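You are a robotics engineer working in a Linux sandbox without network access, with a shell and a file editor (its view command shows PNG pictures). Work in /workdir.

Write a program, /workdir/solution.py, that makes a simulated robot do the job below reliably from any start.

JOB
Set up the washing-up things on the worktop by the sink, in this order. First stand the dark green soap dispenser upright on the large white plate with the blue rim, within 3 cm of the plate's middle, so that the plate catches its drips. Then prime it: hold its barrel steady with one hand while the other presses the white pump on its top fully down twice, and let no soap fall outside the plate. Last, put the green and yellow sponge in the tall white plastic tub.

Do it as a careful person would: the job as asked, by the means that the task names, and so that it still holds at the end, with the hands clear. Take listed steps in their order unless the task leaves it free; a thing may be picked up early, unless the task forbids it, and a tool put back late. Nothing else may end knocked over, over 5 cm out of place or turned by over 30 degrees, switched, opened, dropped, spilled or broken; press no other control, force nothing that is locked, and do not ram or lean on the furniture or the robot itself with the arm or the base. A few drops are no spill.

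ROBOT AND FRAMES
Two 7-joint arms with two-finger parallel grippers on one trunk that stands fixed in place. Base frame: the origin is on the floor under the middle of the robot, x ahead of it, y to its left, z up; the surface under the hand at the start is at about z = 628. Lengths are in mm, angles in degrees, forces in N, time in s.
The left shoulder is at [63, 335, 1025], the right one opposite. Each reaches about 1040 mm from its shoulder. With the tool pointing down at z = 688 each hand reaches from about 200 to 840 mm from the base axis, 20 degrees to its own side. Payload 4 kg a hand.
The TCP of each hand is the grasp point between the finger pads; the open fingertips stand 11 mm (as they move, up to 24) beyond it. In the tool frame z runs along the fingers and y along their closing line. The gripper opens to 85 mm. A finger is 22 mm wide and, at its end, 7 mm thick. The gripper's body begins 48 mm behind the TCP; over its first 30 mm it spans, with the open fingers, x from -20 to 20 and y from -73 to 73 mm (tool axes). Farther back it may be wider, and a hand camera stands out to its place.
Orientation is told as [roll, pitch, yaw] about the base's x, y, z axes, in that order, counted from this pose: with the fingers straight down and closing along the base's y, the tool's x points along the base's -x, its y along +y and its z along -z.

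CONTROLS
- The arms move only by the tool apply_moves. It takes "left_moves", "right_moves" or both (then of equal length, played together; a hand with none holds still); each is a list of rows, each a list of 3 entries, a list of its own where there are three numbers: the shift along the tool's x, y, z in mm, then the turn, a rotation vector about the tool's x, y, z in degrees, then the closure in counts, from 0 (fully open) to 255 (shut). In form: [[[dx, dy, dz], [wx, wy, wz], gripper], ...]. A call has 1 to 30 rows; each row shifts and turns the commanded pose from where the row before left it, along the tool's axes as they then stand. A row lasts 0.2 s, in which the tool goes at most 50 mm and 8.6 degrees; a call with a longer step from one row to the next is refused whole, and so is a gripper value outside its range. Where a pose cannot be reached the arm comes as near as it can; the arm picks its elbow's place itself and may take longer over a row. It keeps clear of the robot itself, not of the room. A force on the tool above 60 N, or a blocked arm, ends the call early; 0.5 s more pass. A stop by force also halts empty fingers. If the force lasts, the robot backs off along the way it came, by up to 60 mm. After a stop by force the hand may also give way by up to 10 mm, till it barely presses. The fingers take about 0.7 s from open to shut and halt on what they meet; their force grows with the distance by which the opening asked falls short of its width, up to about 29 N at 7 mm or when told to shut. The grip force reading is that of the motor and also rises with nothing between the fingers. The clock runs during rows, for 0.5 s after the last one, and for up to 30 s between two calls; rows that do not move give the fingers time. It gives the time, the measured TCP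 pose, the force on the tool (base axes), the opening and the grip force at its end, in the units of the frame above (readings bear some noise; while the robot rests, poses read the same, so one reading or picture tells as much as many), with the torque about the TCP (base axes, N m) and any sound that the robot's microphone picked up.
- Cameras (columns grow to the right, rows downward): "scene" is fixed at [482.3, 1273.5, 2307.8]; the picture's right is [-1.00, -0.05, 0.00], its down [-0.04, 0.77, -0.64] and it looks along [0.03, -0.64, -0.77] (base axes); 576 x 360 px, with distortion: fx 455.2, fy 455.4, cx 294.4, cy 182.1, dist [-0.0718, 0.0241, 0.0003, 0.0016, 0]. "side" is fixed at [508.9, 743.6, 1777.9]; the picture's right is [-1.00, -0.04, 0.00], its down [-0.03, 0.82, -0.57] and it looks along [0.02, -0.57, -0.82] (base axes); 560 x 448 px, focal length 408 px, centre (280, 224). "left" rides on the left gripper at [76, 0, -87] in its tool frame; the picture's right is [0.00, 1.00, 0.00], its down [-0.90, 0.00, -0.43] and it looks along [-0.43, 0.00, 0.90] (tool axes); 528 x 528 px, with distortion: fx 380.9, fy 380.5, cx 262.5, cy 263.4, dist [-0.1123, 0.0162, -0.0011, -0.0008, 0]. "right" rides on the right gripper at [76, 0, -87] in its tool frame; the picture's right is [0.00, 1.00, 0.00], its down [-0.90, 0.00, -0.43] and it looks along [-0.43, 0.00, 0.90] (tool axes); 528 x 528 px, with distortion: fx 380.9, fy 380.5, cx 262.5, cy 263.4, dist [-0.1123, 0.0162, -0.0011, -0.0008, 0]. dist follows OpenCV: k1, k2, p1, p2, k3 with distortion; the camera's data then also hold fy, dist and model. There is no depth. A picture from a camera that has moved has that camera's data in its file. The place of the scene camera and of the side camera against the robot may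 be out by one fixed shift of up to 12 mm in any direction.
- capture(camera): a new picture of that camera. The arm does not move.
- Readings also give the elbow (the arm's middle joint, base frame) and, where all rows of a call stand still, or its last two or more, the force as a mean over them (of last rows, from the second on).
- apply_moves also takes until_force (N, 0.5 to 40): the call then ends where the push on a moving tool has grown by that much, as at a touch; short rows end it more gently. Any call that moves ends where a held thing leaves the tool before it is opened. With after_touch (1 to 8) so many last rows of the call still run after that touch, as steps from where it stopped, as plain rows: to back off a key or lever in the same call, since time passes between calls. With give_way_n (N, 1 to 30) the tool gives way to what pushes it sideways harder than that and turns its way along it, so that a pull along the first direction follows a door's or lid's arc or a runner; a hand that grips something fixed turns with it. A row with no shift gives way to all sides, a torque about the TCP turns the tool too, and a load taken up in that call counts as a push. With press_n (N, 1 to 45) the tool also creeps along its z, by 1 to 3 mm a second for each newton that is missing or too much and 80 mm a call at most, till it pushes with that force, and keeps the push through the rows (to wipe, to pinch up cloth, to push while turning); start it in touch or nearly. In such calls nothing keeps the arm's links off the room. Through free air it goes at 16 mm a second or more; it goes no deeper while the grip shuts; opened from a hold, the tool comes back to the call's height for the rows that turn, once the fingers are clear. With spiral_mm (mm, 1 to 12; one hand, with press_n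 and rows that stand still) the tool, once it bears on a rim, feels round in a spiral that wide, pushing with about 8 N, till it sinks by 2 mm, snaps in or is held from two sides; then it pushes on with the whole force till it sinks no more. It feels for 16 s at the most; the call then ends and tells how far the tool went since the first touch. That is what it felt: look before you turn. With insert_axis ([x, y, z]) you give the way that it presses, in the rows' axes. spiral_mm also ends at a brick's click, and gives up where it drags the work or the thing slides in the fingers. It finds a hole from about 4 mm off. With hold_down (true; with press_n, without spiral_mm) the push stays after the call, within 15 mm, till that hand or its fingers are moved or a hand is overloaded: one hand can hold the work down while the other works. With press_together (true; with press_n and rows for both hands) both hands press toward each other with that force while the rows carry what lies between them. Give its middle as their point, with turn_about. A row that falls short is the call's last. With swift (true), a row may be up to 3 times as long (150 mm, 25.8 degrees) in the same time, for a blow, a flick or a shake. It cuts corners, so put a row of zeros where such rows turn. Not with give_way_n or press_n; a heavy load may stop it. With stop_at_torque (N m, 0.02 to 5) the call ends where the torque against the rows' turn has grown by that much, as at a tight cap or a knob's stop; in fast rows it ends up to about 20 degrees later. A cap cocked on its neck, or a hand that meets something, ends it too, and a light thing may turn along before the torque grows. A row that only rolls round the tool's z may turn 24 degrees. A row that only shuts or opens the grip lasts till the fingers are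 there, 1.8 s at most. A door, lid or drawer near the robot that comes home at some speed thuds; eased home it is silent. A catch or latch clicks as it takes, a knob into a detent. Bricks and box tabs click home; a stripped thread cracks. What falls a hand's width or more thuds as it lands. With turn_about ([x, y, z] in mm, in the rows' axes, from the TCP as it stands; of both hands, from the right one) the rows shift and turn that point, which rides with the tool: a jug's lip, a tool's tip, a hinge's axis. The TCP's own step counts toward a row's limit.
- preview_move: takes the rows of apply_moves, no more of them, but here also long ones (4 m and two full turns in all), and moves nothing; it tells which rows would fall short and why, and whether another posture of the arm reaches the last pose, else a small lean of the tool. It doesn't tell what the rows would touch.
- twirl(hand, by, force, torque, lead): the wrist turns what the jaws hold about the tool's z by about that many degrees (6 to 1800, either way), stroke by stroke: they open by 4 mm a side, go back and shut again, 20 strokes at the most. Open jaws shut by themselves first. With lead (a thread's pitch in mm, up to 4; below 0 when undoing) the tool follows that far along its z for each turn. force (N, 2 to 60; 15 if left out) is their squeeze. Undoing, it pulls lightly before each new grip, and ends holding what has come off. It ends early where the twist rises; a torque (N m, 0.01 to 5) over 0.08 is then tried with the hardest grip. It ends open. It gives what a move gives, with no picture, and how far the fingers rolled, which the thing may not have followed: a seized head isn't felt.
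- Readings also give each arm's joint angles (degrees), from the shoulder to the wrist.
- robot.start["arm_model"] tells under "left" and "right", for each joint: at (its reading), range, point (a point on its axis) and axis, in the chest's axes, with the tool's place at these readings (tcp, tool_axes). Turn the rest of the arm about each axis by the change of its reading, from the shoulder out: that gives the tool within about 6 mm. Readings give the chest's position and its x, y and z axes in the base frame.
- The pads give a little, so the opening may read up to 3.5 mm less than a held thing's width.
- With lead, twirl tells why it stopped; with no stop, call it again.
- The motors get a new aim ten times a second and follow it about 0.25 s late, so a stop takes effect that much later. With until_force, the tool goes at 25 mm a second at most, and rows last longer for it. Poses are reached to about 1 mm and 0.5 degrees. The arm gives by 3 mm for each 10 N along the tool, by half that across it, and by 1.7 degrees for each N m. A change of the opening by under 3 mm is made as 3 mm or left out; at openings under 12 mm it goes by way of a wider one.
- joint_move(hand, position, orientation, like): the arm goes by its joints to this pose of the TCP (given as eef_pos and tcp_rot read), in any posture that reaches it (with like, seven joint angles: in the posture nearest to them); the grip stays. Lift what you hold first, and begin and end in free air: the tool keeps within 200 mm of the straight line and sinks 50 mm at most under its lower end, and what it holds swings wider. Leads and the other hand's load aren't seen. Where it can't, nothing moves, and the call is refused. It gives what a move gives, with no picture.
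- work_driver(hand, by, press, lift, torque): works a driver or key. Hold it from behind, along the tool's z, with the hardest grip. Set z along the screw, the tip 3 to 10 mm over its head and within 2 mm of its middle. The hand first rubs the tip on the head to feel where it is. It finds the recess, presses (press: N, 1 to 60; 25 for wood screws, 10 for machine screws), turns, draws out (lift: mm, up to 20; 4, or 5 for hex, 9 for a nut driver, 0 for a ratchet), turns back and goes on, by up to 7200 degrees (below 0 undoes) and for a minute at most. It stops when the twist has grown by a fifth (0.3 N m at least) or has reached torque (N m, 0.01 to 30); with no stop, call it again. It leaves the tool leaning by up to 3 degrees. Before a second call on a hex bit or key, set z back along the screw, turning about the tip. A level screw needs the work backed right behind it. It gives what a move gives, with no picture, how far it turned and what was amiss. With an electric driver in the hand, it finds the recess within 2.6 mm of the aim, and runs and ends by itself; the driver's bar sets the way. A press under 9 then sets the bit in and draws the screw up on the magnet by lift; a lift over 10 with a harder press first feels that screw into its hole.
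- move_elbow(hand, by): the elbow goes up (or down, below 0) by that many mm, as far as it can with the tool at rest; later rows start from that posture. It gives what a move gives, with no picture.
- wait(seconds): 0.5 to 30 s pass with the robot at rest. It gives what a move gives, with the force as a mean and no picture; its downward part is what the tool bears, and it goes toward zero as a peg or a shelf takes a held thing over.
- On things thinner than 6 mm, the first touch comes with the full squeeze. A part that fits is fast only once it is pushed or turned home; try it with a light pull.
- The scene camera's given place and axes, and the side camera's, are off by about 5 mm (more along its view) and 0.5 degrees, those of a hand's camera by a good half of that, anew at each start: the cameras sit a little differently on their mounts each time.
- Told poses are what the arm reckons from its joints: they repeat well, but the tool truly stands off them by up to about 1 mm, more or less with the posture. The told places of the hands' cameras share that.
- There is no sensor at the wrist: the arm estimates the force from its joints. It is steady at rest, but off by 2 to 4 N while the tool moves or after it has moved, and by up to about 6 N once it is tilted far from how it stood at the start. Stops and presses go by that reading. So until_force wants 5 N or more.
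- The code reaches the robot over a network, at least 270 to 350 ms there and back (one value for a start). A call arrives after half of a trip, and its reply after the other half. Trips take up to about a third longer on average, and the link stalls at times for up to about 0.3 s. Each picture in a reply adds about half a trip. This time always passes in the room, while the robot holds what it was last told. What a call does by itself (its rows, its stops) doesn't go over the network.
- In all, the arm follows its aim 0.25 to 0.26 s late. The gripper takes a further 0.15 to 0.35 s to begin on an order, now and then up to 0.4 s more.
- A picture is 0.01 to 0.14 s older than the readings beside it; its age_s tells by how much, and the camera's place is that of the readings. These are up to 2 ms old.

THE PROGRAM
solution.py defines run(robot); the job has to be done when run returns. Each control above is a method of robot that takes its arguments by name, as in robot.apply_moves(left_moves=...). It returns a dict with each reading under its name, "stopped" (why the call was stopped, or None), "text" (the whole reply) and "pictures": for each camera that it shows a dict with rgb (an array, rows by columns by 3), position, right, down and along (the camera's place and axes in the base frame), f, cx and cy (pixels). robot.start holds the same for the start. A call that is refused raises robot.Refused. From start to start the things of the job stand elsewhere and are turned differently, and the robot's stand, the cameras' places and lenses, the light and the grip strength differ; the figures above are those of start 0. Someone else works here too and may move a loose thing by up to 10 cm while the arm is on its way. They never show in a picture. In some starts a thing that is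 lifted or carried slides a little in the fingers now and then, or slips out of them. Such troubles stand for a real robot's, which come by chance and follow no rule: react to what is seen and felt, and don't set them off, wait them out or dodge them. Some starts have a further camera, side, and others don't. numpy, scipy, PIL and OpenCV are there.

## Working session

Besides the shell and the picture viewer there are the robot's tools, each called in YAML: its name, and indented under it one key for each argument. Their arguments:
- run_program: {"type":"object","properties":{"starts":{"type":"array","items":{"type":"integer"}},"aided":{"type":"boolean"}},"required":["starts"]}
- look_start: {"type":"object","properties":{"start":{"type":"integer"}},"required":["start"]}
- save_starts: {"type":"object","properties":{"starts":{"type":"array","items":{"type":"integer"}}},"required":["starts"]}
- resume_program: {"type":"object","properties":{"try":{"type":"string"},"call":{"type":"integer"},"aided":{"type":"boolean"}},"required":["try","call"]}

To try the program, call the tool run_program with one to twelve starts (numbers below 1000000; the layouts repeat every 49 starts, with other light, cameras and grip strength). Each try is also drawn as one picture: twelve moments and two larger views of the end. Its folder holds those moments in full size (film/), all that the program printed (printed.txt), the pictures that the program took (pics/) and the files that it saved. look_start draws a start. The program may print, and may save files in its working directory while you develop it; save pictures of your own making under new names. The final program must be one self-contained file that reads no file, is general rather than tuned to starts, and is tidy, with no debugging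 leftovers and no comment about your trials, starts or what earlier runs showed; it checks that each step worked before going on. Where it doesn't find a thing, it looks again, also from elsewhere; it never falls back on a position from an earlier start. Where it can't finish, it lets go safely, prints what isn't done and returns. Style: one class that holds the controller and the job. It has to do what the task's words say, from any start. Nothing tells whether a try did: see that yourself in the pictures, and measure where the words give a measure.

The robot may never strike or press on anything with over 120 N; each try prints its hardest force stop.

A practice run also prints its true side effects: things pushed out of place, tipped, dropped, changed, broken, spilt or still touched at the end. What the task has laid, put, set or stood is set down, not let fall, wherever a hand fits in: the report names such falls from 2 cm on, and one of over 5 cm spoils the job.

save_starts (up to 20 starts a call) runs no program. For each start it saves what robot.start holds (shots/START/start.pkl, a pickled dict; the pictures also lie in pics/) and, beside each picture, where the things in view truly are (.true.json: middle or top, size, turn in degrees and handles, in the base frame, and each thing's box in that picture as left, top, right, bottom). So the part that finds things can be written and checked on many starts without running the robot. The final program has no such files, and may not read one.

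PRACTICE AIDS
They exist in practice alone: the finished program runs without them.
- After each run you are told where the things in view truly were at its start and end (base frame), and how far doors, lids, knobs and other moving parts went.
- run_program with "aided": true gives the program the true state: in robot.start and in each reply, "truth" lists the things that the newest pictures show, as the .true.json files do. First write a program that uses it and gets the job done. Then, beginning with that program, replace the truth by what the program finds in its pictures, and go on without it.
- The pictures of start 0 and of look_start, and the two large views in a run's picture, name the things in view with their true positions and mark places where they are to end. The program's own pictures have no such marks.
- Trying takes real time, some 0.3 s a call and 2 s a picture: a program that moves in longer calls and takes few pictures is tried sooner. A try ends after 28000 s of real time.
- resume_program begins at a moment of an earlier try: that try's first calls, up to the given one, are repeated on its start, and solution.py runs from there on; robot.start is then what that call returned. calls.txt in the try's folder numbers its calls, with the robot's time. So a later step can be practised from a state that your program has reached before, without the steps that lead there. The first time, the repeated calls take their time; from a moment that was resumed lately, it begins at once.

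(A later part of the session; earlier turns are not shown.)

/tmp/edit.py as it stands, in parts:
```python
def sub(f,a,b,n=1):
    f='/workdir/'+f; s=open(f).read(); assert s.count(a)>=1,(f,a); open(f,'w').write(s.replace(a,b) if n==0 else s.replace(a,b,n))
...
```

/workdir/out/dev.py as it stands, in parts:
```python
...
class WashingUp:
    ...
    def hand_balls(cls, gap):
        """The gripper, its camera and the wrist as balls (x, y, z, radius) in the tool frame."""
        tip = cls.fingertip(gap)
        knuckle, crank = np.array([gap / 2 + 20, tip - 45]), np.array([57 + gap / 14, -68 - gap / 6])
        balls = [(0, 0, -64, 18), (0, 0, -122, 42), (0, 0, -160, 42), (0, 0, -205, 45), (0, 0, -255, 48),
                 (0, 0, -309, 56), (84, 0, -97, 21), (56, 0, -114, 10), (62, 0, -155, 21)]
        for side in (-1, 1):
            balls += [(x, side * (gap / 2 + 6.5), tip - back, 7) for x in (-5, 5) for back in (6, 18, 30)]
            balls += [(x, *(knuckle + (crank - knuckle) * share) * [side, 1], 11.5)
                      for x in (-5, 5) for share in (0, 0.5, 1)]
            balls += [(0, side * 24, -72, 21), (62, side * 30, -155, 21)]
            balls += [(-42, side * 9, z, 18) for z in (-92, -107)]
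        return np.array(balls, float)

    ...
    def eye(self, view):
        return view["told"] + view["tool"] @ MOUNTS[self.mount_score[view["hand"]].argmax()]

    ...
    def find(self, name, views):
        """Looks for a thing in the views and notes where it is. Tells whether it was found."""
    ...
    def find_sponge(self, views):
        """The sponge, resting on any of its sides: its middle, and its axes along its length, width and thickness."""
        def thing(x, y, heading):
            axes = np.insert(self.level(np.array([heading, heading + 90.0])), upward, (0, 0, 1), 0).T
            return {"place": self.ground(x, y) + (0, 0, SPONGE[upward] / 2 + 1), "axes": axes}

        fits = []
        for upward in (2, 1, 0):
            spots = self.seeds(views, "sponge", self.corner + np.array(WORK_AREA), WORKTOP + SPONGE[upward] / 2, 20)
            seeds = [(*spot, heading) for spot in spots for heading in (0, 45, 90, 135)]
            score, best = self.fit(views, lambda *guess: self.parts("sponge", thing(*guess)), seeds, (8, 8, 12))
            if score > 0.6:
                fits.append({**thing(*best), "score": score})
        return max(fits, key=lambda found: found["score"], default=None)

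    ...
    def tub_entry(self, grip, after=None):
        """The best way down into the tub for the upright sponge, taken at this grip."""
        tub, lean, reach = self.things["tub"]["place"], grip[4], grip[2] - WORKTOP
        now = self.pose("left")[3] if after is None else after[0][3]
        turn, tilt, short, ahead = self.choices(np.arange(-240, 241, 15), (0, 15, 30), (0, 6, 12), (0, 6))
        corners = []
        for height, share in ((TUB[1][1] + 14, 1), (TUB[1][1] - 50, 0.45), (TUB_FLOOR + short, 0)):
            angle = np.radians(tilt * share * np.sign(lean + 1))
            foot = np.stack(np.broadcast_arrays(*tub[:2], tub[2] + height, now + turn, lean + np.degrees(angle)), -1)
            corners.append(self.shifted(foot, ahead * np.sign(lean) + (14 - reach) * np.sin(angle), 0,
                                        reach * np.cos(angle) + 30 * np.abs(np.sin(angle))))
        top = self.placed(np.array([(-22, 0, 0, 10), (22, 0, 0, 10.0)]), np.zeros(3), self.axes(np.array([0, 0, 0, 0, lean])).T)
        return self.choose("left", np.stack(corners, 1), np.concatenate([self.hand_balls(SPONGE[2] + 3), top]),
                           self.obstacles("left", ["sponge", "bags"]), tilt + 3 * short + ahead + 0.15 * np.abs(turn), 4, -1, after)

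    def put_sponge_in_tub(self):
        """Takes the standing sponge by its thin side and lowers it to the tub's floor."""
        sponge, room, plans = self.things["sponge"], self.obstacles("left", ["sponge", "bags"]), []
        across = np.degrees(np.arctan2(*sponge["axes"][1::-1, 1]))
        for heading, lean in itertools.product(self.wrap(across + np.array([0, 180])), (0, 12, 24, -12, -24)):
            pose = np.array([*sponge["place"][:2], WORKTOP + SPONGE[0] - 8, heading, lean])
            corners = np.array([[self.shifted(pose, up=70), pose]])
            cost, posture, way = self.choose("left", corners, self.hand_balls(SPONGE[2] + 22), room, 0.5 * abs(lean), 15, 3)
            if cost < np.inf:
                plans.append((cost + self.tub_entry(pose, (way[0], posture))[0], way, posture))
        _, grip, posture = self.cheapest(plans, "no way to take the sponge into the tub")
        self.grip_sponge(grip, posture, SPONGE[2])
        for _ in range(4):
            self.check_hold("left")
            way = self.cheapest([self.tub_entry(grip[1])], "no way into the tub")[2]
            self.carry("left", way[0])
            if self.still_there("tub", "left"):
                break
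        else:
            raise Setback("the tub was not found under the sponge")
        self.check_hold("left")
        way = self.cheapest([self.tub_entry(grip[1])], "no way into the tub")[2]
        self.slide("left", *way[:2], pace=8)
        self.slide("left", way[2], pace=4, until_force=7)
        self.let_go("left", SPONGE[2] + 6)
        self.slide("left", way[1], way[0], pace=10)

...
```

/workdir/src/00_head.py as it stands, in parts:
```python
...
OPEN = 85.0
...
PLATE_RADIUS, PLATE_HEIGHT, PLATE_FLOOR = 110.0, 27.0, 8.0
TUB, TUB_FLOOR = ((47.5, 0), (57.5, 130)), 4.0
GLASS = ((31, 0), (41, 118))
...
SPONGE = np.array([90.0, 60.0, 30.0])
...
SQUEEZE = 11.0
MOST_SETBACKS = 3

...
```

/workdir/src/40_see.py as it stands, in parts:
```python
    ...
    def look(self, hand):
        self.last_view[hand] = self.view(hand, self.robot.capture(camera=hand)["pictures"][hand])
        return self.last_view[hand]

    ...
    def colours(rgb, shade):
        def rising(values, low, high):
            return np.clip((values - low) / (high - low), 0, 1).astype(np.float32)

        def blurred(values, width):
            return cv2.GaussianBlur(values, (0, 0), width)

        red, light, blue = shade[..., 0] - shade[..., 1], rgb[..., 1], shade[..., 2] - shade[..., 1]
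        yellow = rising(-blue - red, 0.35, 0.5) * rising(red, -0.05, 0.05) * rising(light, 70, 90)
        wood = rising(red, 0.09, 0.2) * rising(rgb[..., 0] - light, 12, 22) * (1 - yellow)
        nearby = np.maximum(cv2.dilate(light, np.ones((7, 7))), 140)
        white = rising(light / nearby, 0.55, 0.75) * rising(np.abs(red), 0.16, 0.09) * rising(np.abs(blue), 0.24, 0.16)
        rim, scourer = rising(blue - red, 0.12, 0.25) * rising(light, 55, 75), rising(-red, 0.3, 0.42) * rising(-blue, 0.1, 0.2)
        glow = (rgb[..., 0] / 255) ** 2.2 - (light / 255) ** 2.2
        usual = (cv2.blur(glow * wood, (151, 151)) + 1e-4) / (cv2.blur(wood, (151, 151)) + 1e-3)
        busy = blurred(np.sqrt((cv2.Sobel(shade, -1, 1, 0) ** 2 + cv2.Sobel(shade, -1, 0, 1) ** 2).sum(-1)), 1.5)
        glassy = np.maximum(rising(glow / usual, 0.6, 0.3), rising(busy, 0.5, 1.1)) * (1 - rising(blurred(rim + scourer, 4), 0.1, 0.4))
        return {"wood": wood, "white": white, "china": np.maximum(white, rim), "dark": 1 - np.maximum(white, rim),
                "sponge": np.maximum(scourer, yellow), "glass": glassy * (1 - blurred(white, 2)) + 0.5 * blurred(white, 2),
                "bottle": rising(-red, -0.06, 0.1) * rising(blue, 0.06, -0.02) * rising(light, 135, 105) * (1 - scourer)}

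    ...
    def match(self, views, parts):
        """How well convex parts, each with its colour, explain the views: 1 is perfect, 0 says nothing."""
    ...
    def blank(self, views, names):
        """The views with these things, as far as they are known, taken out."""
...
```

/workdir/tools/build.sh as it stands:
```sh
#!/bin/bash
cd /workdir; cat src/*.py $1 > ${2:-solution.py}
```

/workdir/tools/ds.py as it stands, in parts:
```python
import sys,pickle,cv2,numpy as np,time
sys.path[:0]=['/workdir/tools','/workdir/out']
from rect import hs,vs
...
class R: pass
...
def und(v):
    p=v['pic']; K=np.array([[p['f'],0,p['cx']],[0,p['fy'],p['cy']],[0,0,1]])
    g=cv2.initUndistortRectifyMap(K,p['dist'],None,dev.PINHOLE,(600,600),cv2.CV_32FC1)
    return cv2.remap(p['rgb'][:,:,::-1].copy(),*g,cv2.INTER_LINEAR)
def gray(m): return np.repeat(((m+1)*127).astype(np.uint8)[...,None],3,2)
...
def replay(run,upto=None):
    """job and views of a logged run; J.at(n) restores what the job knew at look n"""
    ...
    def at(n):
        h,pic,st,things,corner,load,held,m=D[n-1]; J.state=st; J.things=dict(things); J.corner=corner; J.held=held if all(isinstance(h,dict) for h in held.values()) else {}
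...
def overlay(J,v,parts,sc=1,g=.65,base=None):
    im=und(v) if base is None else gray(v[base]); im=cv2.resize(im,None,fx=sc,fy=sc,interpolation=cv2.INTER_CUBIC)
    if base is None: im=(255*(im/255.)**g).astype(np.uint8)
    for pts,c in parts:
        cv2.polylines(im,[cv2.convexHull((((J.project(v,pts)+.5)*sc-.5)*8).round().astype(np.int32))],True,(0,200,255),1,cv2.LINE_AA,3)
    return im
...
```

```bash
cd /workdir; cat > tools/dbg_sp.py <<'E'


class SpongeOnly(Logged):
    def let_go(self, hand, gap=OPEN):
        self.look(hand)
        super().let_go(hand, gap)
        self.look(hand)

    def check_plate(self):
        pass


def run(robot):
    job = SpongeOnly(robot)
    job.on_plate, job.strokes = True, 2
    job.run()
E
sed -i 's/^MOST_SETBACKS = 3/MOST_SETBACKS = 2/' src/00_head.py; tools/build.sh "tools/dbg.py tools/dbg_sp.py"
```

```text
(no output)
```

run_program:
  starts: [0,8,12]

```text
start 0: the program ran to its end; ended at 169 s after 71 calls; force stops 0; side effects: none; picture: runs/010_start0/film.png
truly, at the start (base frame, mm): dish soap dispenser middle [783.0, -135.0, 875.0], turned -92.0 degrees; dinner plate middle [553.0, 429.0, 824.0], turned 166.0 degrees; sponge middle [327.0, 269.0, 826.0]; white tub middle [755.0, 179.0, 875.0], turned -90.0 degrees; sink tap spout middle [692.0, -562.0, 1154.0], turned to 0.0 degrees (shut 0.0, open 60.0); muddy lime middle [370.0, 199.0, 828.0], turned -90.0 degrees; muddy lime middle [420.0, 259.0, 829.0], turned -90.0 degrees; tall glass middle [650.0, 168.0, 868.0], turned -90.0 degrees
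truly, at the end (base frame, mm): dish soap dispenser middle [783.0, -135.0, 875.0], turned -92.0 degrees; dinner plate middle [553.0, 429.0, 824.0], turned 166.0 degrees; soap pump middle [774.0, -135.0, 965.0], slid to -0.0 (shut 0.0, open 14.0); sponge middle [487.0, 153.0, 857.0]; white tub middle [755.0, 179.0, 875.0], turned -90.0 degrees; sink tap spout middle [692.0, -562.0, 1154.0], turned to 0.0 degrees (shut 0.0, open 60.0); dish brush middle [350.0, 510.0, 830.0], turned -85.0 degrees; opened fish sauce bottle cap middle [720.0, 610.0, 1004.0], turned -90.0 degrees; muddy lime middle [420.0, 259.0, 829.0], turned -90.0 degrees; sink tap lever middle [787.0, -564.0, 883.0], turned to -0.0 degrees (shut 0.0, open 40.0); opened fish sauce bottle middle [720.0, 610.0, 910.0], turned -90.0 degrees; rice bowl middle [765.0, -332.0, 842.0], turned -90.0 degrees; bag of lemons middle [744.0, -298.0, 1236.0], turned -90.0 degrees; muddy lime middle [370.0, 199.0, 828.0], turned -90.0 degrees; tall glass middle [650.0, 168.0, 868.0], turned -90.0 degrees; small plate middle [460.0, -380.0, 639.0], turned -90.0 degrees
truly, parts that move: sink tap spout turns from 0 (shut) to 60 (open) degrees: 0 at the start, 0 to 0 on the way, 0 at the end; soap pump slides from 0 (shut) to 14 (open) mm: -0 at the start, -0 to -0 on the way, -0 at the end; sink tap lever turns from 0 (shut) to 40 (open) degrees: -0 at the start, -0 to -0 on the way, -0 at the end
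Setback: the sponge is not in the left hand.
Setback: the sponge was not found.
Not finished: the sponge is not in the tub

start 8: the program ran to its end; ended at 142 s after 60 calls; force stops 0; side effects: white tub was pushed out of place; picture: runs/010_start8/film.png
truly, at the start (base frame, mm): dish soap dispenser middle [767.0, -201.0, 875.0], turned 83.0 degrees; dinner plate middle [529.0, 426.0, 824.0], turned -74.0 degrees; soap pump middle [776.0, -202.0, 965.0], slid to -0.0 (shut 0.0, open 14.0); sponge middle [534.0, 125.0, 826.0]; white tub middle [760.0, 151.0, 875.0], turned 90.0 degrees; sink tap spout middle [692.0, -562.0, 1154.0], turned to 0.0 degrees (shut 0.0, open 60.0); muddy lime middle [420.0, 120.0, 829.0], turned -90.0 degrees; muddy lime middle [370.0, 60.0, 828.0], turned -90.0 degrees
truly, at the end (base frame, mm): dish soap dispenser middle [767.0, -201.0, 875.0], turned 83.0 degrees; dinner plate middle [529.0, 426.0, 824.0], turned -74.0 degrees; soap pump middle [776.0, -202.0, 965.0], slid to -0.0 (shut 0.0, open 14.0); sponge middle [750.0, 173.0, 861.0]; white tub middle [744.0, 173.0, 875.0], turned 124.0 degrees; tall glass middle [650.0, 29.0, 868.0], turned -90.0 degrees; bag of chayote middle [745.0, -120.0, 1234.0], turned -90.0 degrees; muddy lime middle [420.0, 120.0, 829.0], turned -90.0 degrees; muddy lime middle [370.0, 60.0, 828.0], turned -90.0 degrees; bag of lemons middle [744.0, -298.0, 1236.0], turned -90.0 degrees
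truly, parts that move: soap pump slides from 0 (shut) to 14 (open) mm: -0 at the start, -0 to -0 on the way, -0 at the end; sink tap spout turns from 0 (shut) to 60 (open) degrees: 0 at the start, 0 to 0 on the way, 0 at the end; sink tap lever turns from 0 (shut) to 40 (open) degrees: -0 at the start, -0 to -0 on the way, -0 at the end; top window-side drawer slides from 0 (shut) to 360 (open) mm: -0 at the start, -0 to -0 on the way, -0 at the end
Done.

start 12: the program ran to its end; ended at 139 s after 60 calls; force stops 0; side effects: none; picture: runs/010_start12/film.png
truly, at the start (base frame, mm): dish soap dispenser middle [827.0, -139.0, 875.0], turned 142.0 degrees; dinner plate middle [595.0, 449.0, 824.0], turned -2.0 degrees; soap pump middle [833.0, -132.0, 965.0], slid to -0.0 (shut 0.0, open 14.0); sponge middle [562.0, 206.0, 826.0]; white tub middle [805.0, 174.0, 875.0], turned -90.0 degrees; muddy lime middle [420.0, 194.0, 828.0], turned -90.0 degrees; muddy lime middle [470.0, 254.0, 829.0], turned -90.0 degrees; dish brush middle [400.0, 510.0, 830.0], turned -85.0 degrees; sink tap spout middle [742.0, -562.0, 1154.0], turned to 0.0 degrees (shut 0.0, open 60.0); tall glass middle [700.0, 163.0, 868.0], turned -90.0 degrees
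truly, at the end (base frame, mm): dish soap dispenser middle [827.0, -139.0, 875.0], turned 142.0 degrees; dinner plate middle [595.0, 449.0, 824.0], turned -2.0 degrees; soap pump middle [833.0, -132.0, 965.0], slid to -0.0 (shut 0.0, open 14.0); sponge middle [799.0, 164.0, 863.0]; white tub middle [800.0, 172.0, 875.0], turned -84.0 degrees; tall glass middle [700.0, 163.0, 868.0], turned -90.0 degrees; bag of chayote middle [795.0, -120.0, 1234.0], turned -90.0 degrees; muddy lime middle [470.0, 254.0, 829.0], turned -90.0 degrees; muddy lime middle [420.0, 194.0, 828.0], turned -90.0 degrees; opened fish sauce bottle cap middle [770.0, 610.0, 1004.0], turned -90.0 degrees
truly, parts that move: soap pump slides from 0 (shut) to 14 (open) mm: -0 at the start, -0 to -0 on the way, -0 at the end; sink tap spout turns from 0 (shut) to 60 (open) degrees: 0 at the start, 0 to 0 on the way, 0 at the end; sink tap lever turns from 0 (shut) to 40 (open) degrees: -0 at the start, -0 to -0 on the way, -0 at the end; top window-side drawer slides from 0 (shut) to 360 (open) mm: -0 at the start, -0 to -0 on the way, -0 at the end
Done.
```

```bash
cd /workdir; cat > tools/tr.sh <<'E'
#!/bin/bash
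# trace without travel lines, from a time on
awk -v t=${2:-0} '($1+0>=t && $1+0>0){on=1} on' /workdir/runs/$1/trace.txt | grep -v "travel" | sed -E 's/ q \[[^]]*\]//; s/ +/ /g; s/\[ /[/g; s/ \]/]/g; s/np.float64//g; s/array//g' | cut -c1-${3:-170}
E
chmod +x tools/tr.sh; tools/tr.sh 010_start8 50; echo; tools/tr.sh 010_start0 55 | head -50; ls runs/010_start8/pics | grep png | tr '\n' ' '
```

```text
look 8 left
 find tub True [758.6 152.6 810.] 0.91 
look 9 left
 find sponge True [533.7 126. 826.] 0.89 (53, ([0., 0., 1.]))
look 10 left
 find sponge True [535.7 126.1 826.] 0.73 (54, ([0., 0., 1.]))
73.0 stand_sponge/grip_sponge/set_gap l [549.1 146.5 911.7 -126.7 47.9] F [-0.9, 0.7, -0.8] g 82.2 0.1 
75.7 stand_sponge/grip_sponge/slide l [550.8 147. 836.1 -126.7 48.1] F [-1.8, 0.4, -1.3] g 82.2 0.0 
77.5 grip_sponge/take_hold/set_gap l [551.4 147.1 837.5 -126.8 48.] F [-1.5, 0.3, 1.5] g 49.3 6.3 
79.1 stand_sponge/grip_sponge/slide l [551.2 147. 861.2 -126.7 48.] F [-1.8, 0.0, -0.3] g 48.6 5.2 
look 11 left
 holds True 0.77
87.1 stand_sponge/carry/slide l [529.3 117.3 906.5 -126.9 -41.9] F [0.1, 0.9, -1.3] g 48.6 4.7 
look 12 left
 holds True 0.63
89.9 stow_sponge/stand_sponge/slide l [528.8 116.3 882.6 -126.9 -42.] F [0.0, 0.3, 2.4] g 48.6 5.2 
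look 13 left
92.1 let_go/let_go/set_gap l [528.9 115.8 881.2 -126.7 -42.] F [-0.5, 0.3, -0.5] g 78.0 0.0 
look 14 left
95.0 stow_sponge/stand_sponge/slide l [492. 68.3 926.1 -126.7 -42.] F [0.0, 1.1, -1.3] g 78.0 0.0 
96.2 stow_sponge/stand_sponge/set_gap l [492.3 68.6 925.9 -126.7 -42.] F [0.1, 1.0, -1.2] g 84.7 0.0 
look 15 left
 find sponge True [537.3 128.5 856.] 0.75 (0, ([1., 0., 0.]))
look 16 left
 find sponge True [537. 128.3 856.] 0.86 (0, ([1., 0., 0.]))
109.1 put_sponge_in_tub/grip_sponge/set_gap l [537.3 128.7 962.3 -36.1 12.1] F [-1.9, 1.3, 0.2] g 52.1 0.1 
111.5 put_sponge_in_tub/grip_sponge/slide l [536.5 128. 891.2 -36.6 11.7] F [-0.4, 0.3, -1.4] g 52.1 0.1 
113.3 grip_sponge/take_hold/set_gap l [536.6 128.2 892. -36.6 11.7] F [-0.4, 0.5, -0.8] g 20.6 9.0 
114.9 put_sponge_in_tub/grip_sponge/slide l [537. 128. 917.3 -36.6 11.8] F [-0.6, 0.4, -2.2] g 20.6 9.8 
look 17 left
 holds True 0.64
120.5 put_sponge_in_tub/carry/slide l [744.7 163.6 1040.3 -36.8 27.1] F [-1.3, 1.7, -1.5] g 20.6 9.4 
look 18 left
 find tub True [760.5 151.3 810.] 0.81 
look 19 left
 holds True 0.64
124.5 stow_sponge/put_sponge_in_tub/slide l [754.6 156.4 975.1 -36.8 18.8] F [-1.0, 1.7, -2.1] g 20.6 9.5 
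128.7 stow_sponge/put_sponge_in_tub/slide l [760. 151.4 907.7 -36.6 12.] F [-0.9, -0.4, -0.8] g 20.6 9.4 
look 20 left
135.0 let_go/let_go/set_gap l [759.9 151.5 908.7 -36.6 12.] F [-1.1, -0.3, 2.0] g 27.3 0.1 
look 21 left
139.1 stow_sponge/put_sponge_in_tub/slide l [745.8 160.8 1040.7 -36.8 26.7] F [-2.1, 1.7, -0.9] g 36.0 0.0 
141.0 run/stow_sponge/set_gap l [745.8 160.6 1040.3 -36.8 26.7] F [-2.1, 1.7, -1.0] g 85.0 0.0 
look 22 left

look 8 left
 find tub True [753.5 179. 810.] 0.89 
look 9 left
 find sponge True [326.1 269.5 826.] 0.9 (2, ([0., 0., 1.]))
look 10 left
 find sponge True [327.7 268.7 826.] 0.81 (3, ([0., 0., 1.]))
80.5 stand_sponge/grip_sponge/set_gap l [333.5 269.6 913.4 2.1 -20.] F [-1.1, -0.3, -1.6] g 82.4 0.1 
83.2 stand_sponge/grip_sponge/slide l [334.4 269.1 837.7 2.5 -20.1] F [-0.9, -0.1, -0.1] g 82.4 0.1 
84.8 grip_sponge/take_hold/set_gap l [335. 269.1 839.1 2.5 -20.] F [-0.1, 0.0, 3.2] g 50.0 6.6 
86.5 stand_sponge/grip_sponge/slide l [334.1 269.3 862.9 2.6 -19.9] F [-0.3, 0.0, -1.6] g 50.4 4.6 
look 11 left
 holds True 0.21
94.2 stand_sponge/carry/slide l [410.5 258.4 928.7 -42.9 28.9] F [-0.7, 0.9, -0.6] g 50.4 4.5 
100.1 stand_sponge/carry/slide l [488.2 161.6 887.7 -97.9 69.9] F [-1.3, 2.5, -3.5] g 50.4 4.5 
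look 12 left
 holds False 0.14
RECOVER the sponge is not in the left hand stow_sponge/stand_sponge/check_hold
look 13 left
 holds False 0.15
look 14 left
103.5 let_go/let_go/set_gap l [488.3 162. 887.8 -97.7 69.9] F [-1.4, 2.6, -3.5] g 85.2 0.0 
look 15 left
105.9 recover/back_off/slide l [493.2 202.1 888.5 -97.8 70.] F [-0.1, 1.4, -2.5] g 85.2 0.1 
look 16 right
107.6 let_go/let_go/set_gap r [330.3 -245. 1100. -0.1 50.] F [-0.2, 0.9, 0.9] g 85.2 0.0 
look 17 right
look 18 left
 find tub True [754.5 178.9 810.] 0.88 
look 19 left
 find sponge False [486.4 148.6 880.4] 0 (-166, ([1., 0., 0.]))
look 20 left
 find sponge False [486.4 148.6 880.4] 0 (-166, ([1., 0., 0.]))
look 21 left
 find sponge False [486.4 148.6 880.4] 0 (-166, ([1., 0., 0.]))
look 22 left
 find sponge False [486.4 148.6 880.4] 0 (-166, ([1., 0., 0.]))
look 23 right
 find sponge False [486.4 148.6 880.4] 0 (-166, ([1., 0., 0.]))
look 24 right
 find sponge False [486.4 148.6 880.4] 0 (-166, ([1., 0., 0.]))
look 25 left
 find sponge False [486.4 148.6 880.4] 0 (-166, ([1., 0., 0.]))
RECOVER the sponge was not found stow_sponge/locate
look 26 left
165.3 let_go/let_go/set_gap l [497. 434.7 1056.8 -29.9 49.9] F [-0.5, -0.2, -1.3] g 85.2 0.0 
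look 27 left
look 28 right
168.4 let_go/let_go/set_gap r [511.3 -484.7 999.1 26.6 65.] F [0.9, -0.8, 2.0] g 85.2 0.1 
look 29 right
000_left.png 000_right.png 000_scene.png 000_side.png 005_left.png 008_left.png 012_left.png 017_right.png 020_right.png 027_left.png 030_left.png 034_left.png 041_left.png 044_left.png 046_left.png 048_left.png 056_left.png 059_left.png 065_left.png 068_left.png 069_left.png 073_left.png 075_left.png 079_left.png 
```

```bash
cd /workdir; cat > tools/lk.py <<'E'
"""montage of logged looks: run cols scale n n n (append o for overlays)"""
import sys; sys.path.insert(0,'/workdir/tools')
from ds import *
run,cols,sc=sys.argv[1],int(sys.argv[2]),float(sys.argv[3]); ims=[]
ns=sys.argv[4:]
J,V=replay(run,max(int(n.rstrip('o')) for n in ns))
for a in ns:
    n=int(a.rstrip('o')); J.at(n)
    parts=[p for k,t in J.things.items() for p in J.parts(k,t) if np.all((p[0]-J.eye(V[n]))@V[n]['matrix'][2]>20)] if a.endswith('o') else []
    im=overlay(J,V[n],parts,1,.8)[30:570,30:570]; im=cv2.resize(im,None,fx=sc,fy=sc,interpolation=cv2.INTER_AREA); cv2.putText(im,str(n),(5,18),0,.6,(0,255,255),2); ims.append(im)
while len(ims)%cols: ims.append(ims[0]*0)
cv2.imwrite('/workdir/out/a.png',np.vstack([np.hstack(ims[i:i+cols]) for i in range(0,len(ims),cols)]))
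E
python tools/lk.py 010_start8 4 0.7 11o 13o 14o 16o 18o 20o 21o 22o
```

```text
(no output)
```

View /workdir/out/a.png

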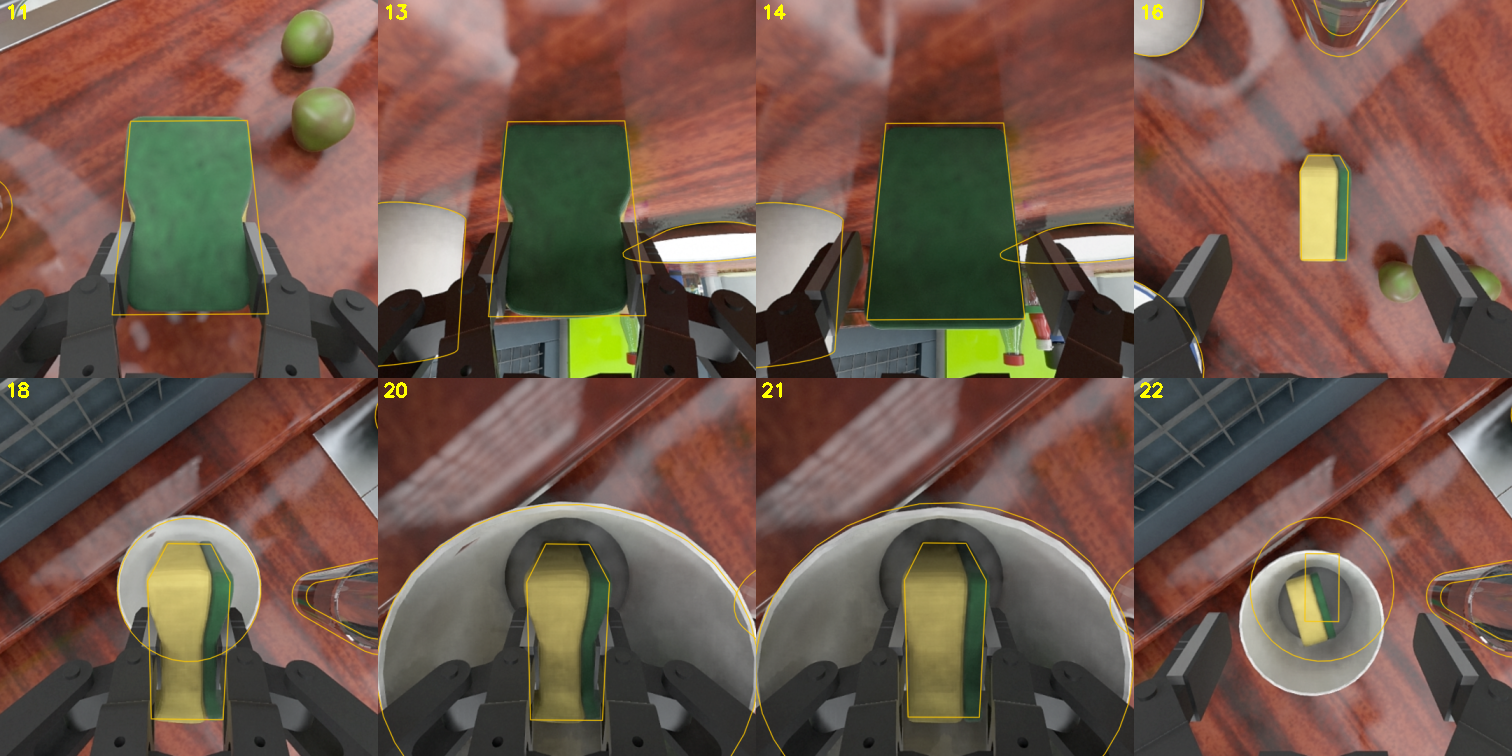

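```bash
cd /workdir; python tools/lk.py 010_start0 4 0.7 11o 12o 15o 19o 20 22 25 18
```

```text
(no output)
```

View /workdir/out/a.png

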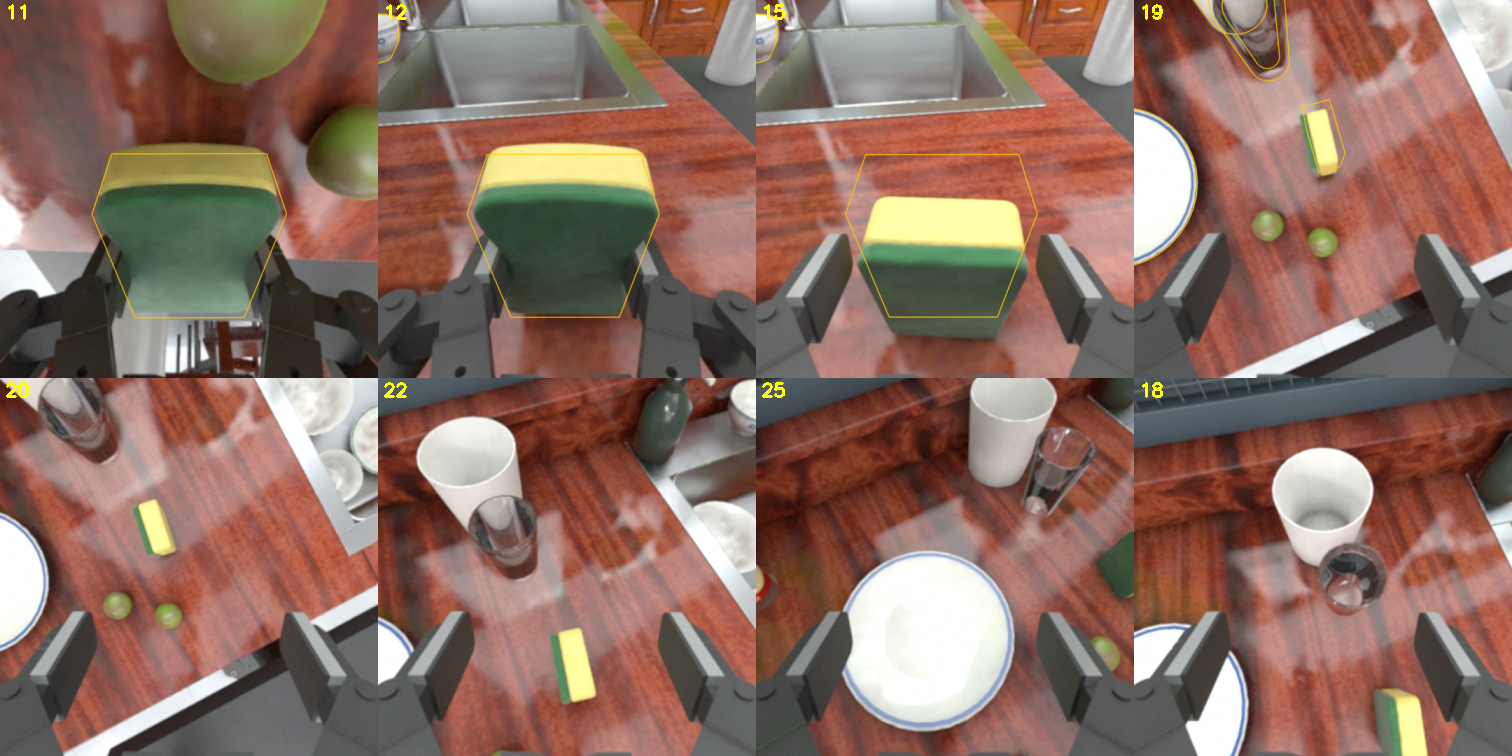

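```bash
cd /workdir/tools; python - <<'E'
from ds import *
ims=[]
for run,ns in (('010_start0',(11,12,19,22)),('010_start8',(13,20)),('010_start12',(11,13,16,20))):
    J,V=replay(run,max(ns))
    for n in ns:
        v=V[n]; im=und(v); ims.append(np.vstack([cv2.resize(x[150:540,150:450],None,fx=.5,fy=.5) for x in (im,gray(v['sponge']),gray(v['wood']))]))
    if run=='010_start0':
        for n,pts in ((11,((300,260),(300,350),(300,440),(300,460))),(12,((300,260),(300,350),(300,440))),(19,((303,232),(283,225))),(22,((310,440),(286,440)))):
            im=und(V[n])[:,:,::-1].astype(float)
            for x,y in pts:
                c=im[y-2:y+3,x-2:x+3].mean((0,1)); s=np.log(c+12); print(n,(x,y),c,round(s[0]-s[1],2),round(s[2]-s[1],2))
cv2.imwrite('/workdir/out/a.png',np.hstack(ims))
E
```

```text
11 (300, 260) [124.8 110.   48.2] 0.11 -0.71
11 (300, 350) [54.6 80.  60.3] -0.32 -0.24
11 (300, 440) [ 82.8 113.6  89.5] -0.28 -0.21
11 (300, 460) [ 97.8 127.5 104.3] -0.24 -0.18
12 (300, 260) [253.4 237.9 136.5] 0.06 -0.52
12 (300, 350) [33.  48.7 34.8] -0.3 -0.26
12 (300, 440) [37.8 49.  35.5] -0.2 -0.25
19 (303, 232) [254.7 254.6 147.7] 0.0 -0.51
19 (283, 225) [167.2 173.2  95.1] -0.03 -0.55
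22 (310, 440) [254.5 254.8 142.8] -0.0 -0.54
22 (286, 440) [ 67.4 116.   75.5] -0.48 -0.38
```

View /workdir/out/a.png

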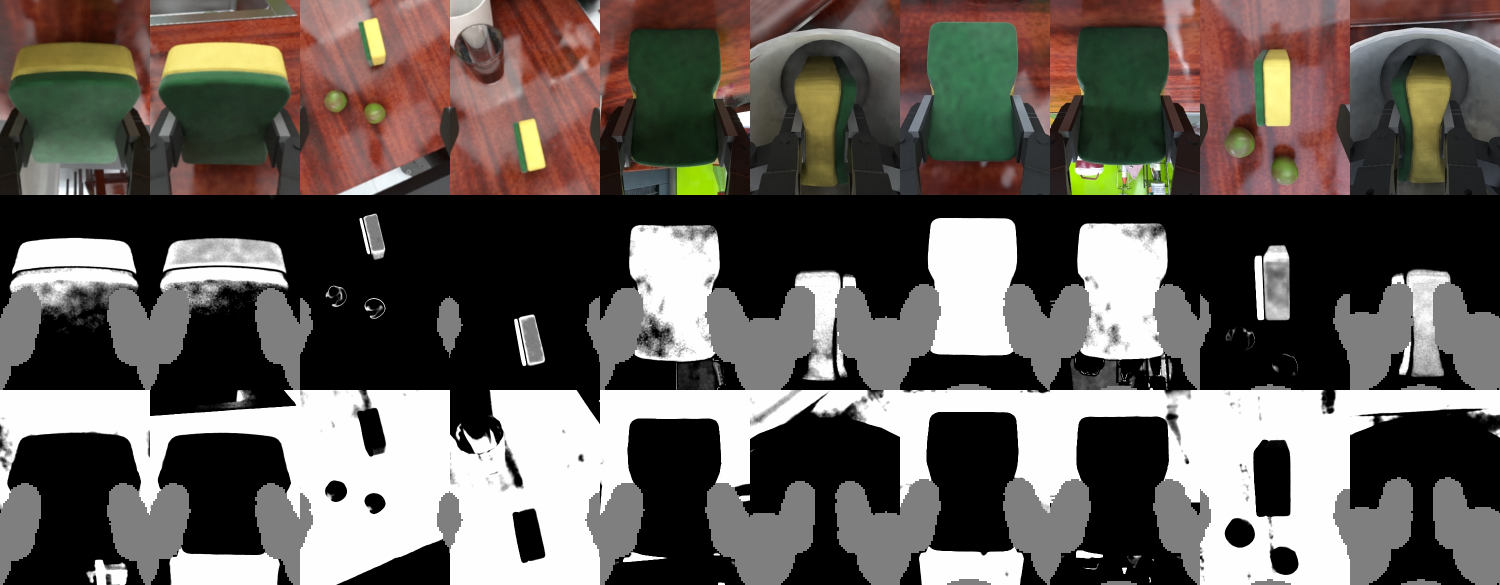

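```bash
cd /workdir/tools; python - <<'E'
from edit import *
sub('src/40_see.py','rising(-blue - red, 0.35, 0.5) * rising(red, -0.05, 0.05) * rising(light, 70, 90)','rising(-blue - red, 0.25, 0.4) * rising(red, -0.12, -0.04) * rising(light, 50, 70)\n        green = rising(-red, 0.12, 0.22) * rising(-blue, 0.08, 0.16) * rising(blue - red, -0.3, -0.15)')
sub('src/40_see.py','np.maximum(scourer, yellow)','np.maximum(green, yellow)')
sub('src/45_find.py','''        fits = []
''','''        views, fits = self.blank(views, ["dispenser"]), []
''')
sub('src/20_room.py','np.array([gap / 2 + 20, tip - 45])','np.array([gap / 2 + 21.5, tip - 49])')
sub('src/20_room.py','''            balls += [(x, *(knuckle + (crank - knuckle) * share) * [side, 1], 11.5)
                      for x in (-5, 5) for share in (0, 0.5, 1)]''','''            balls += [(x, *(knuckle + (crank - knuckle) * share) * [side, 1], 11.5)
                      for x in (-6, 6) for share in (0, 0.33, 0.67, 1)]''')
f='src/50_job.py'
sub(f,'WORKTOP + SPONGE[0] - 8, heading','WORKTOP + SPONGE[0] + 5, heading')
sub(f,'(0, 15, 30), (0, 6, 12), (0, 6))','(0, 15, 30), (6, 10, 14), (0, 6))')
sub(f,'np.concatenate([self.hand_balls(SPONGE[2] + 3), top])','np.concatenate([self.hand_balls(SPONGE[2] + 5), top])')
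sub(f,'[(-22, 0, 0, 10), (22, 0, 0, 10.0)]','[(-22, 0, 14, 10), (22, 0, 14, 10.0)]')
sub(f,'tilt + 3 * short + ahead + 0.15 * np.abs(turn), 4, -1, after)','tilt + 3 * short + ahead + 0.15 * np.abs(turn), 6, 1, after)')
sub(f,'self.let_go("left", SPONGE[2] + 6)','self.let_go("left", SPONGE[2] + 5)')
sub('src/00_head.py','(57.5, 130)), 4.0','(57.5, 130)), 5.0')
E
cd ..; tools/build.sh "" out/dev.py; cat tools/v2.py; export OMP_NUM_THREADS=1; (python tools/off.py 7 9 15 24 25 27 31 35 36 37 45 46 0 8 12 > out/off1.txt 2>&1 &); cd tools; python - <<'E'
from ds import *
for run,ns,hs_ in (('010_start0',(9,10,19,20,22,18),(11,12)),('010_start8',(9,10,15,16),(11,12,17,19)),('010_start12',(9,10,15,16),(11,12,17,19))):
    J,V=replay(run)
    for n in ns:
        J.at(n); f=J.find('sponge',[V[n]]); t=J.things['sponge']; print(run,n,f,t['place'],round(t.get('score',0),2),t['axes'][2])
    for n in hs_:
        J.at(n); print(' hold',round(J.match([V[n]],J.parts('sponge',J.things['sponge'])),2),end='')
    print()
E
python v2.py; sleep 60; cat ../out/off1.txt
```

```text
from ds import *
N={'plate':'dinner plate','tub':'white tub','glass':'tall glass','dispenser':'dish soap dispenser','sponge':'sponge'}
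for s in STARTS:
    J,V,T=load(s); t=time.time()
    c0=0
    J.find_corner(V); o=f"{s} c{c0-J.corner}"
    for n in ('plate','dispenser','tub','sponge','glass','bowl'):
        if not J.find(n,V): o+=f' {n} NONE'; continue
        th=J.things[n]; p=th['place'][:2]
        ref=np.array(T[N[n]]['centre'][:2]) if n in N else J.corner
        o+=f" {n[:3]}{np.linalg.norm(p-ref):.1f}/{th['score']:.2f}"
        if n=='dispenser': o+=f" nz{J.wrap(np.degrees(np.arctan2(*th['axes'][1::-1,0]))-T[N[n]]['yaw']+90):.0f}"
    J.find_clutter(V); o+=f' cl{len(J.clutter)} {time.time()-t:.1f}s'
    print(o,flush=True)
010_start0 9 True [326.1 269.3 826. ] 0.84 [0. 0. 1.]
010_start0 10 True [328.1 269.3 826. ] 0.7 [0. 0. 1.]
010_start0 19 True [487.2 154.  856. ] 0.85 [1. 0. 0.]
010_start0 20 True [487.3 153.7 856. ] 0.86 [1. 0. 0.]
010_start0 22 True [486.  154.6 856. ] 0.82 [1. 0. 0.]
010_start0 18 True [470.2 143.8 841. ] 0.76 [0. 1. 0.]
 hold 0.62 hold 0.49
010_start8 9 True [533.4 125.8 826. ] 0.82 [0. 0. 1.]
010_start8 10 True [535.6 126.8 826. ] 0.6 [0. 0. 1.]
010_start8 15 True [537.8 128.6 856. ] 0.86 [1. 0. 0.]
010_start8 16 True [537.  128.3 856. ] 0.83 [1. 0. 0.]
 hold 0.74 hold 0.65 hold 0.67 hold 0.66
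010_start12 9 True [564.  205.5 826. ] 0.84 [0. 0. 1.]
010_start12 10 True [561.1 203.4 826. ] 0.61 [0. 0. 1.]
010_start12 15 True [564.  202.2 856. ] 0.87 [1. 0. 0.]
010_start12 16 True [562.1 203.1 856. ] 0.83 [1. 0. 0.]
 hold 0.8 hold 0.73 hold 0.65 hold 0.66
5 c[-301.  -54.] pla0.8/0.93 dis1.5/0.71 nz-1 tub0.6/0.90 spo0.4/0.83 gla0.8/0.56 bow566.9/0.76 cl7 3.9s
46 c[-251.  145.] pla2.0/0.90 dis0.6/0.79 nz-0 tub0.5/0.73 spo1.3/0.74 gla1.6/0.45 bow567.3/0.79 cl8 3.4s
31 c[-300.   95.] pla0.6/0.95 dis2.5/0.80 nz-1 tub0.6/0.77 spo0.9/0.83 gla2.4/0.44 bow568.7/0.83 cl8 3.7s
37 c[-298.   47.] pla3.5/0.92 dis3.4/0.72 nz-0 tub4.8/0.82 spo3.6/0.83 gla2.2/0.49 bow567.3/0.76 cl7 3.4s
21 c[-299.   47.] pla1.3/0.92 dis3.0/0.50 nz16 tub1.3/0.70 spo0.9/0.81 gla0.3/0.47 bow568.7/0.80 cl6 4.1s
1 c[-252.   96.] pla0.7/0.93 dis1.5/0.71 nz2 tub0.5/0.82 spo1.0/0.80 gla1.1/0.50 bow566.2/0.84 cl8 3.6s
9 c[-301.  145.] pla2.1/0.94 dis1.7/0.74 nz2 tub1.3/0.86 spo1.0/0.74 gla0.3/0.53 bow566.2/0.81 cl7 4.8s
32 c[-253.   96.] pla0.7/0.91 dis1.0/0.76 nz1 tub1.6/0.83 spo2.0/0.78 gla2.9/0.48 bow566.1/0.82 cl7 3.8s
23 c[-252.   45.] pla0.7/0.90 dis4.4/0.64 nz-0 tub2.0/0.87 spo0.7/0.82 gla0.8/0.53 bow562.2/0.78 cl7 3.8s
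67 c[-253.  196.] pla0.7/0.90 dis0.9/0.72 nz0 tub2.4/0.86 spo3.5/0.77 gla2.8/0.48 bow567.8/0.84 cl8 3.2s
89 c[-253.   45.] pla2.0/0.91 dis1.5/0.67 nz1 tub1.1/0.83 spo1.1/0.79 gla2.1/0.55 bow565.7/0.78 cl6 3.6s
124 c[-251.   47.] pla1.0/0.90 dis1.7/0.72 nz0 tub1.6/0.84 spo0.4/0.79 gla1.9/0.49 bow566.6/0.77 cl8 3.3s
7 ok 81 9s d[40 70] >[50 70]o0 d[-64  0] >[35 -0]o0 d[50 70] P[0 0] >[50 70]o0 s[-77 -20] >[-117  70]z-0,d115 s[-27 -24] >[138 -24]z19,d464
9 ok 71 8s d[15 87] >[45 87]o0 d[45 70] P[0 0] >[45 70]o0 s[9 -38] >[69 52]z-0,d59 s[-21 -24] >[174 -24]z15,d478BAG21
15 ok 80 9s d[15 70] >[40 70]o0 d[-69 15] >[49 15]o6 d[40 70] P[-0 10] >[40 70]o6 s[3 -20] >[-117  70]z-0,d58 s[-27 24] >[-27 24]z19,d440
24 ok 64 7s d[5 70] >[40 70]o0 d[45 70] P[0 10] >[45 70]o0 s[-57 -38] >[-77 52]z0,d34 s[13 24] >[-17 24]z19,d411
25 ok 71 8s d[-10 87] >[40 87]o0 d[85 70] P[0 0] >[85 70]o0 s[93 48] >[93 -42]z0,d85 s[3 -24] >[138 -24]z19,d470BAG25
27 ok 66 7s d[10 70] >[40 70]o0 d[45 70] P[0 0] >[45 70]o0 s[-51 -20] >[-91 70]z-0,d28 s[-1 24] >[-1 24]z19,d244
31 FAIL no way to take the sponge into the tub @stow_sponge/put_sponge_in_tub/cheapest 67 7s d[-5 80] >[45 80]o0 d[-110  -0] >[20 -0]o0 d[45 70] P[0 0] >[45 70]o0 s[-117 -38] >[-117  52]z-0,d35
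35 ok 67 7s d[15 70] >[45 70]o0 d[35 70] P[0 0] >[35 70]o0 s[106 -20] >[66 70]z-0,d28 s[-24 24] >[-24 24]z19,d405
36 ok 66 6s d[20 70] >[40 70]o0 d[45 70] P[0 0] >[45 70]o0 s[-79 -20] >[-119  70]z-0,d80 s[-29 24] >[-29 24]z19,d434
37 ok 83 7s d[-15 87] >[60 87]o12 d[-105  -0] >[45 -0]o12 d[60 80] P[0 0] >[60 80]o12 s[91 48] >[71 -42]z-0,d36 s[161 -24] >[131 -24]z19,d356BAG25
45 ok 78 6s d[25 70] >[45 70]o0 d[-77  0] >[35 -0]o0 d[50 70] P[0 0] >[50 70]o0 s[-117 -38] >[-117  52]z-0,d146 s[-27 24] >[-27 24]z19,d451
46 ok 84 6s d[-40 80] >[50 80]o0 d[-35  0] >[-120  0]o0 d[45 70] P[0 0] >[45 70]o0 s[-78 -20] >[-118  70]z-0,d107 s[-28 -24] >[137 -24]z19,d461BAG25
0 ok 82 7s d[30 70] >[50 70]o0 d[18 0] >[-110  0]o0 d[55 70] P[0 0] >[55 70]o0 s[3 -38] >[63 52]z0,d17 s[-27 12] >[-27 12]z19,d404
8 ok 64 6s d[0 70] >[40 70]o0 d[55 70] P[0 0] >[55 70]o0 s[-127  48] >[-127 -42]z-0,d36 s[-37 12] >[-37 12]z19,d232
12 ok 65 6s d[15 70] >[50 70]o0 d[55 70] P[0 0] >[55 70]o0 s[-93 -20] >[-73 70]z-0,d29 s[17 24] >[17 24]z19,d251
```

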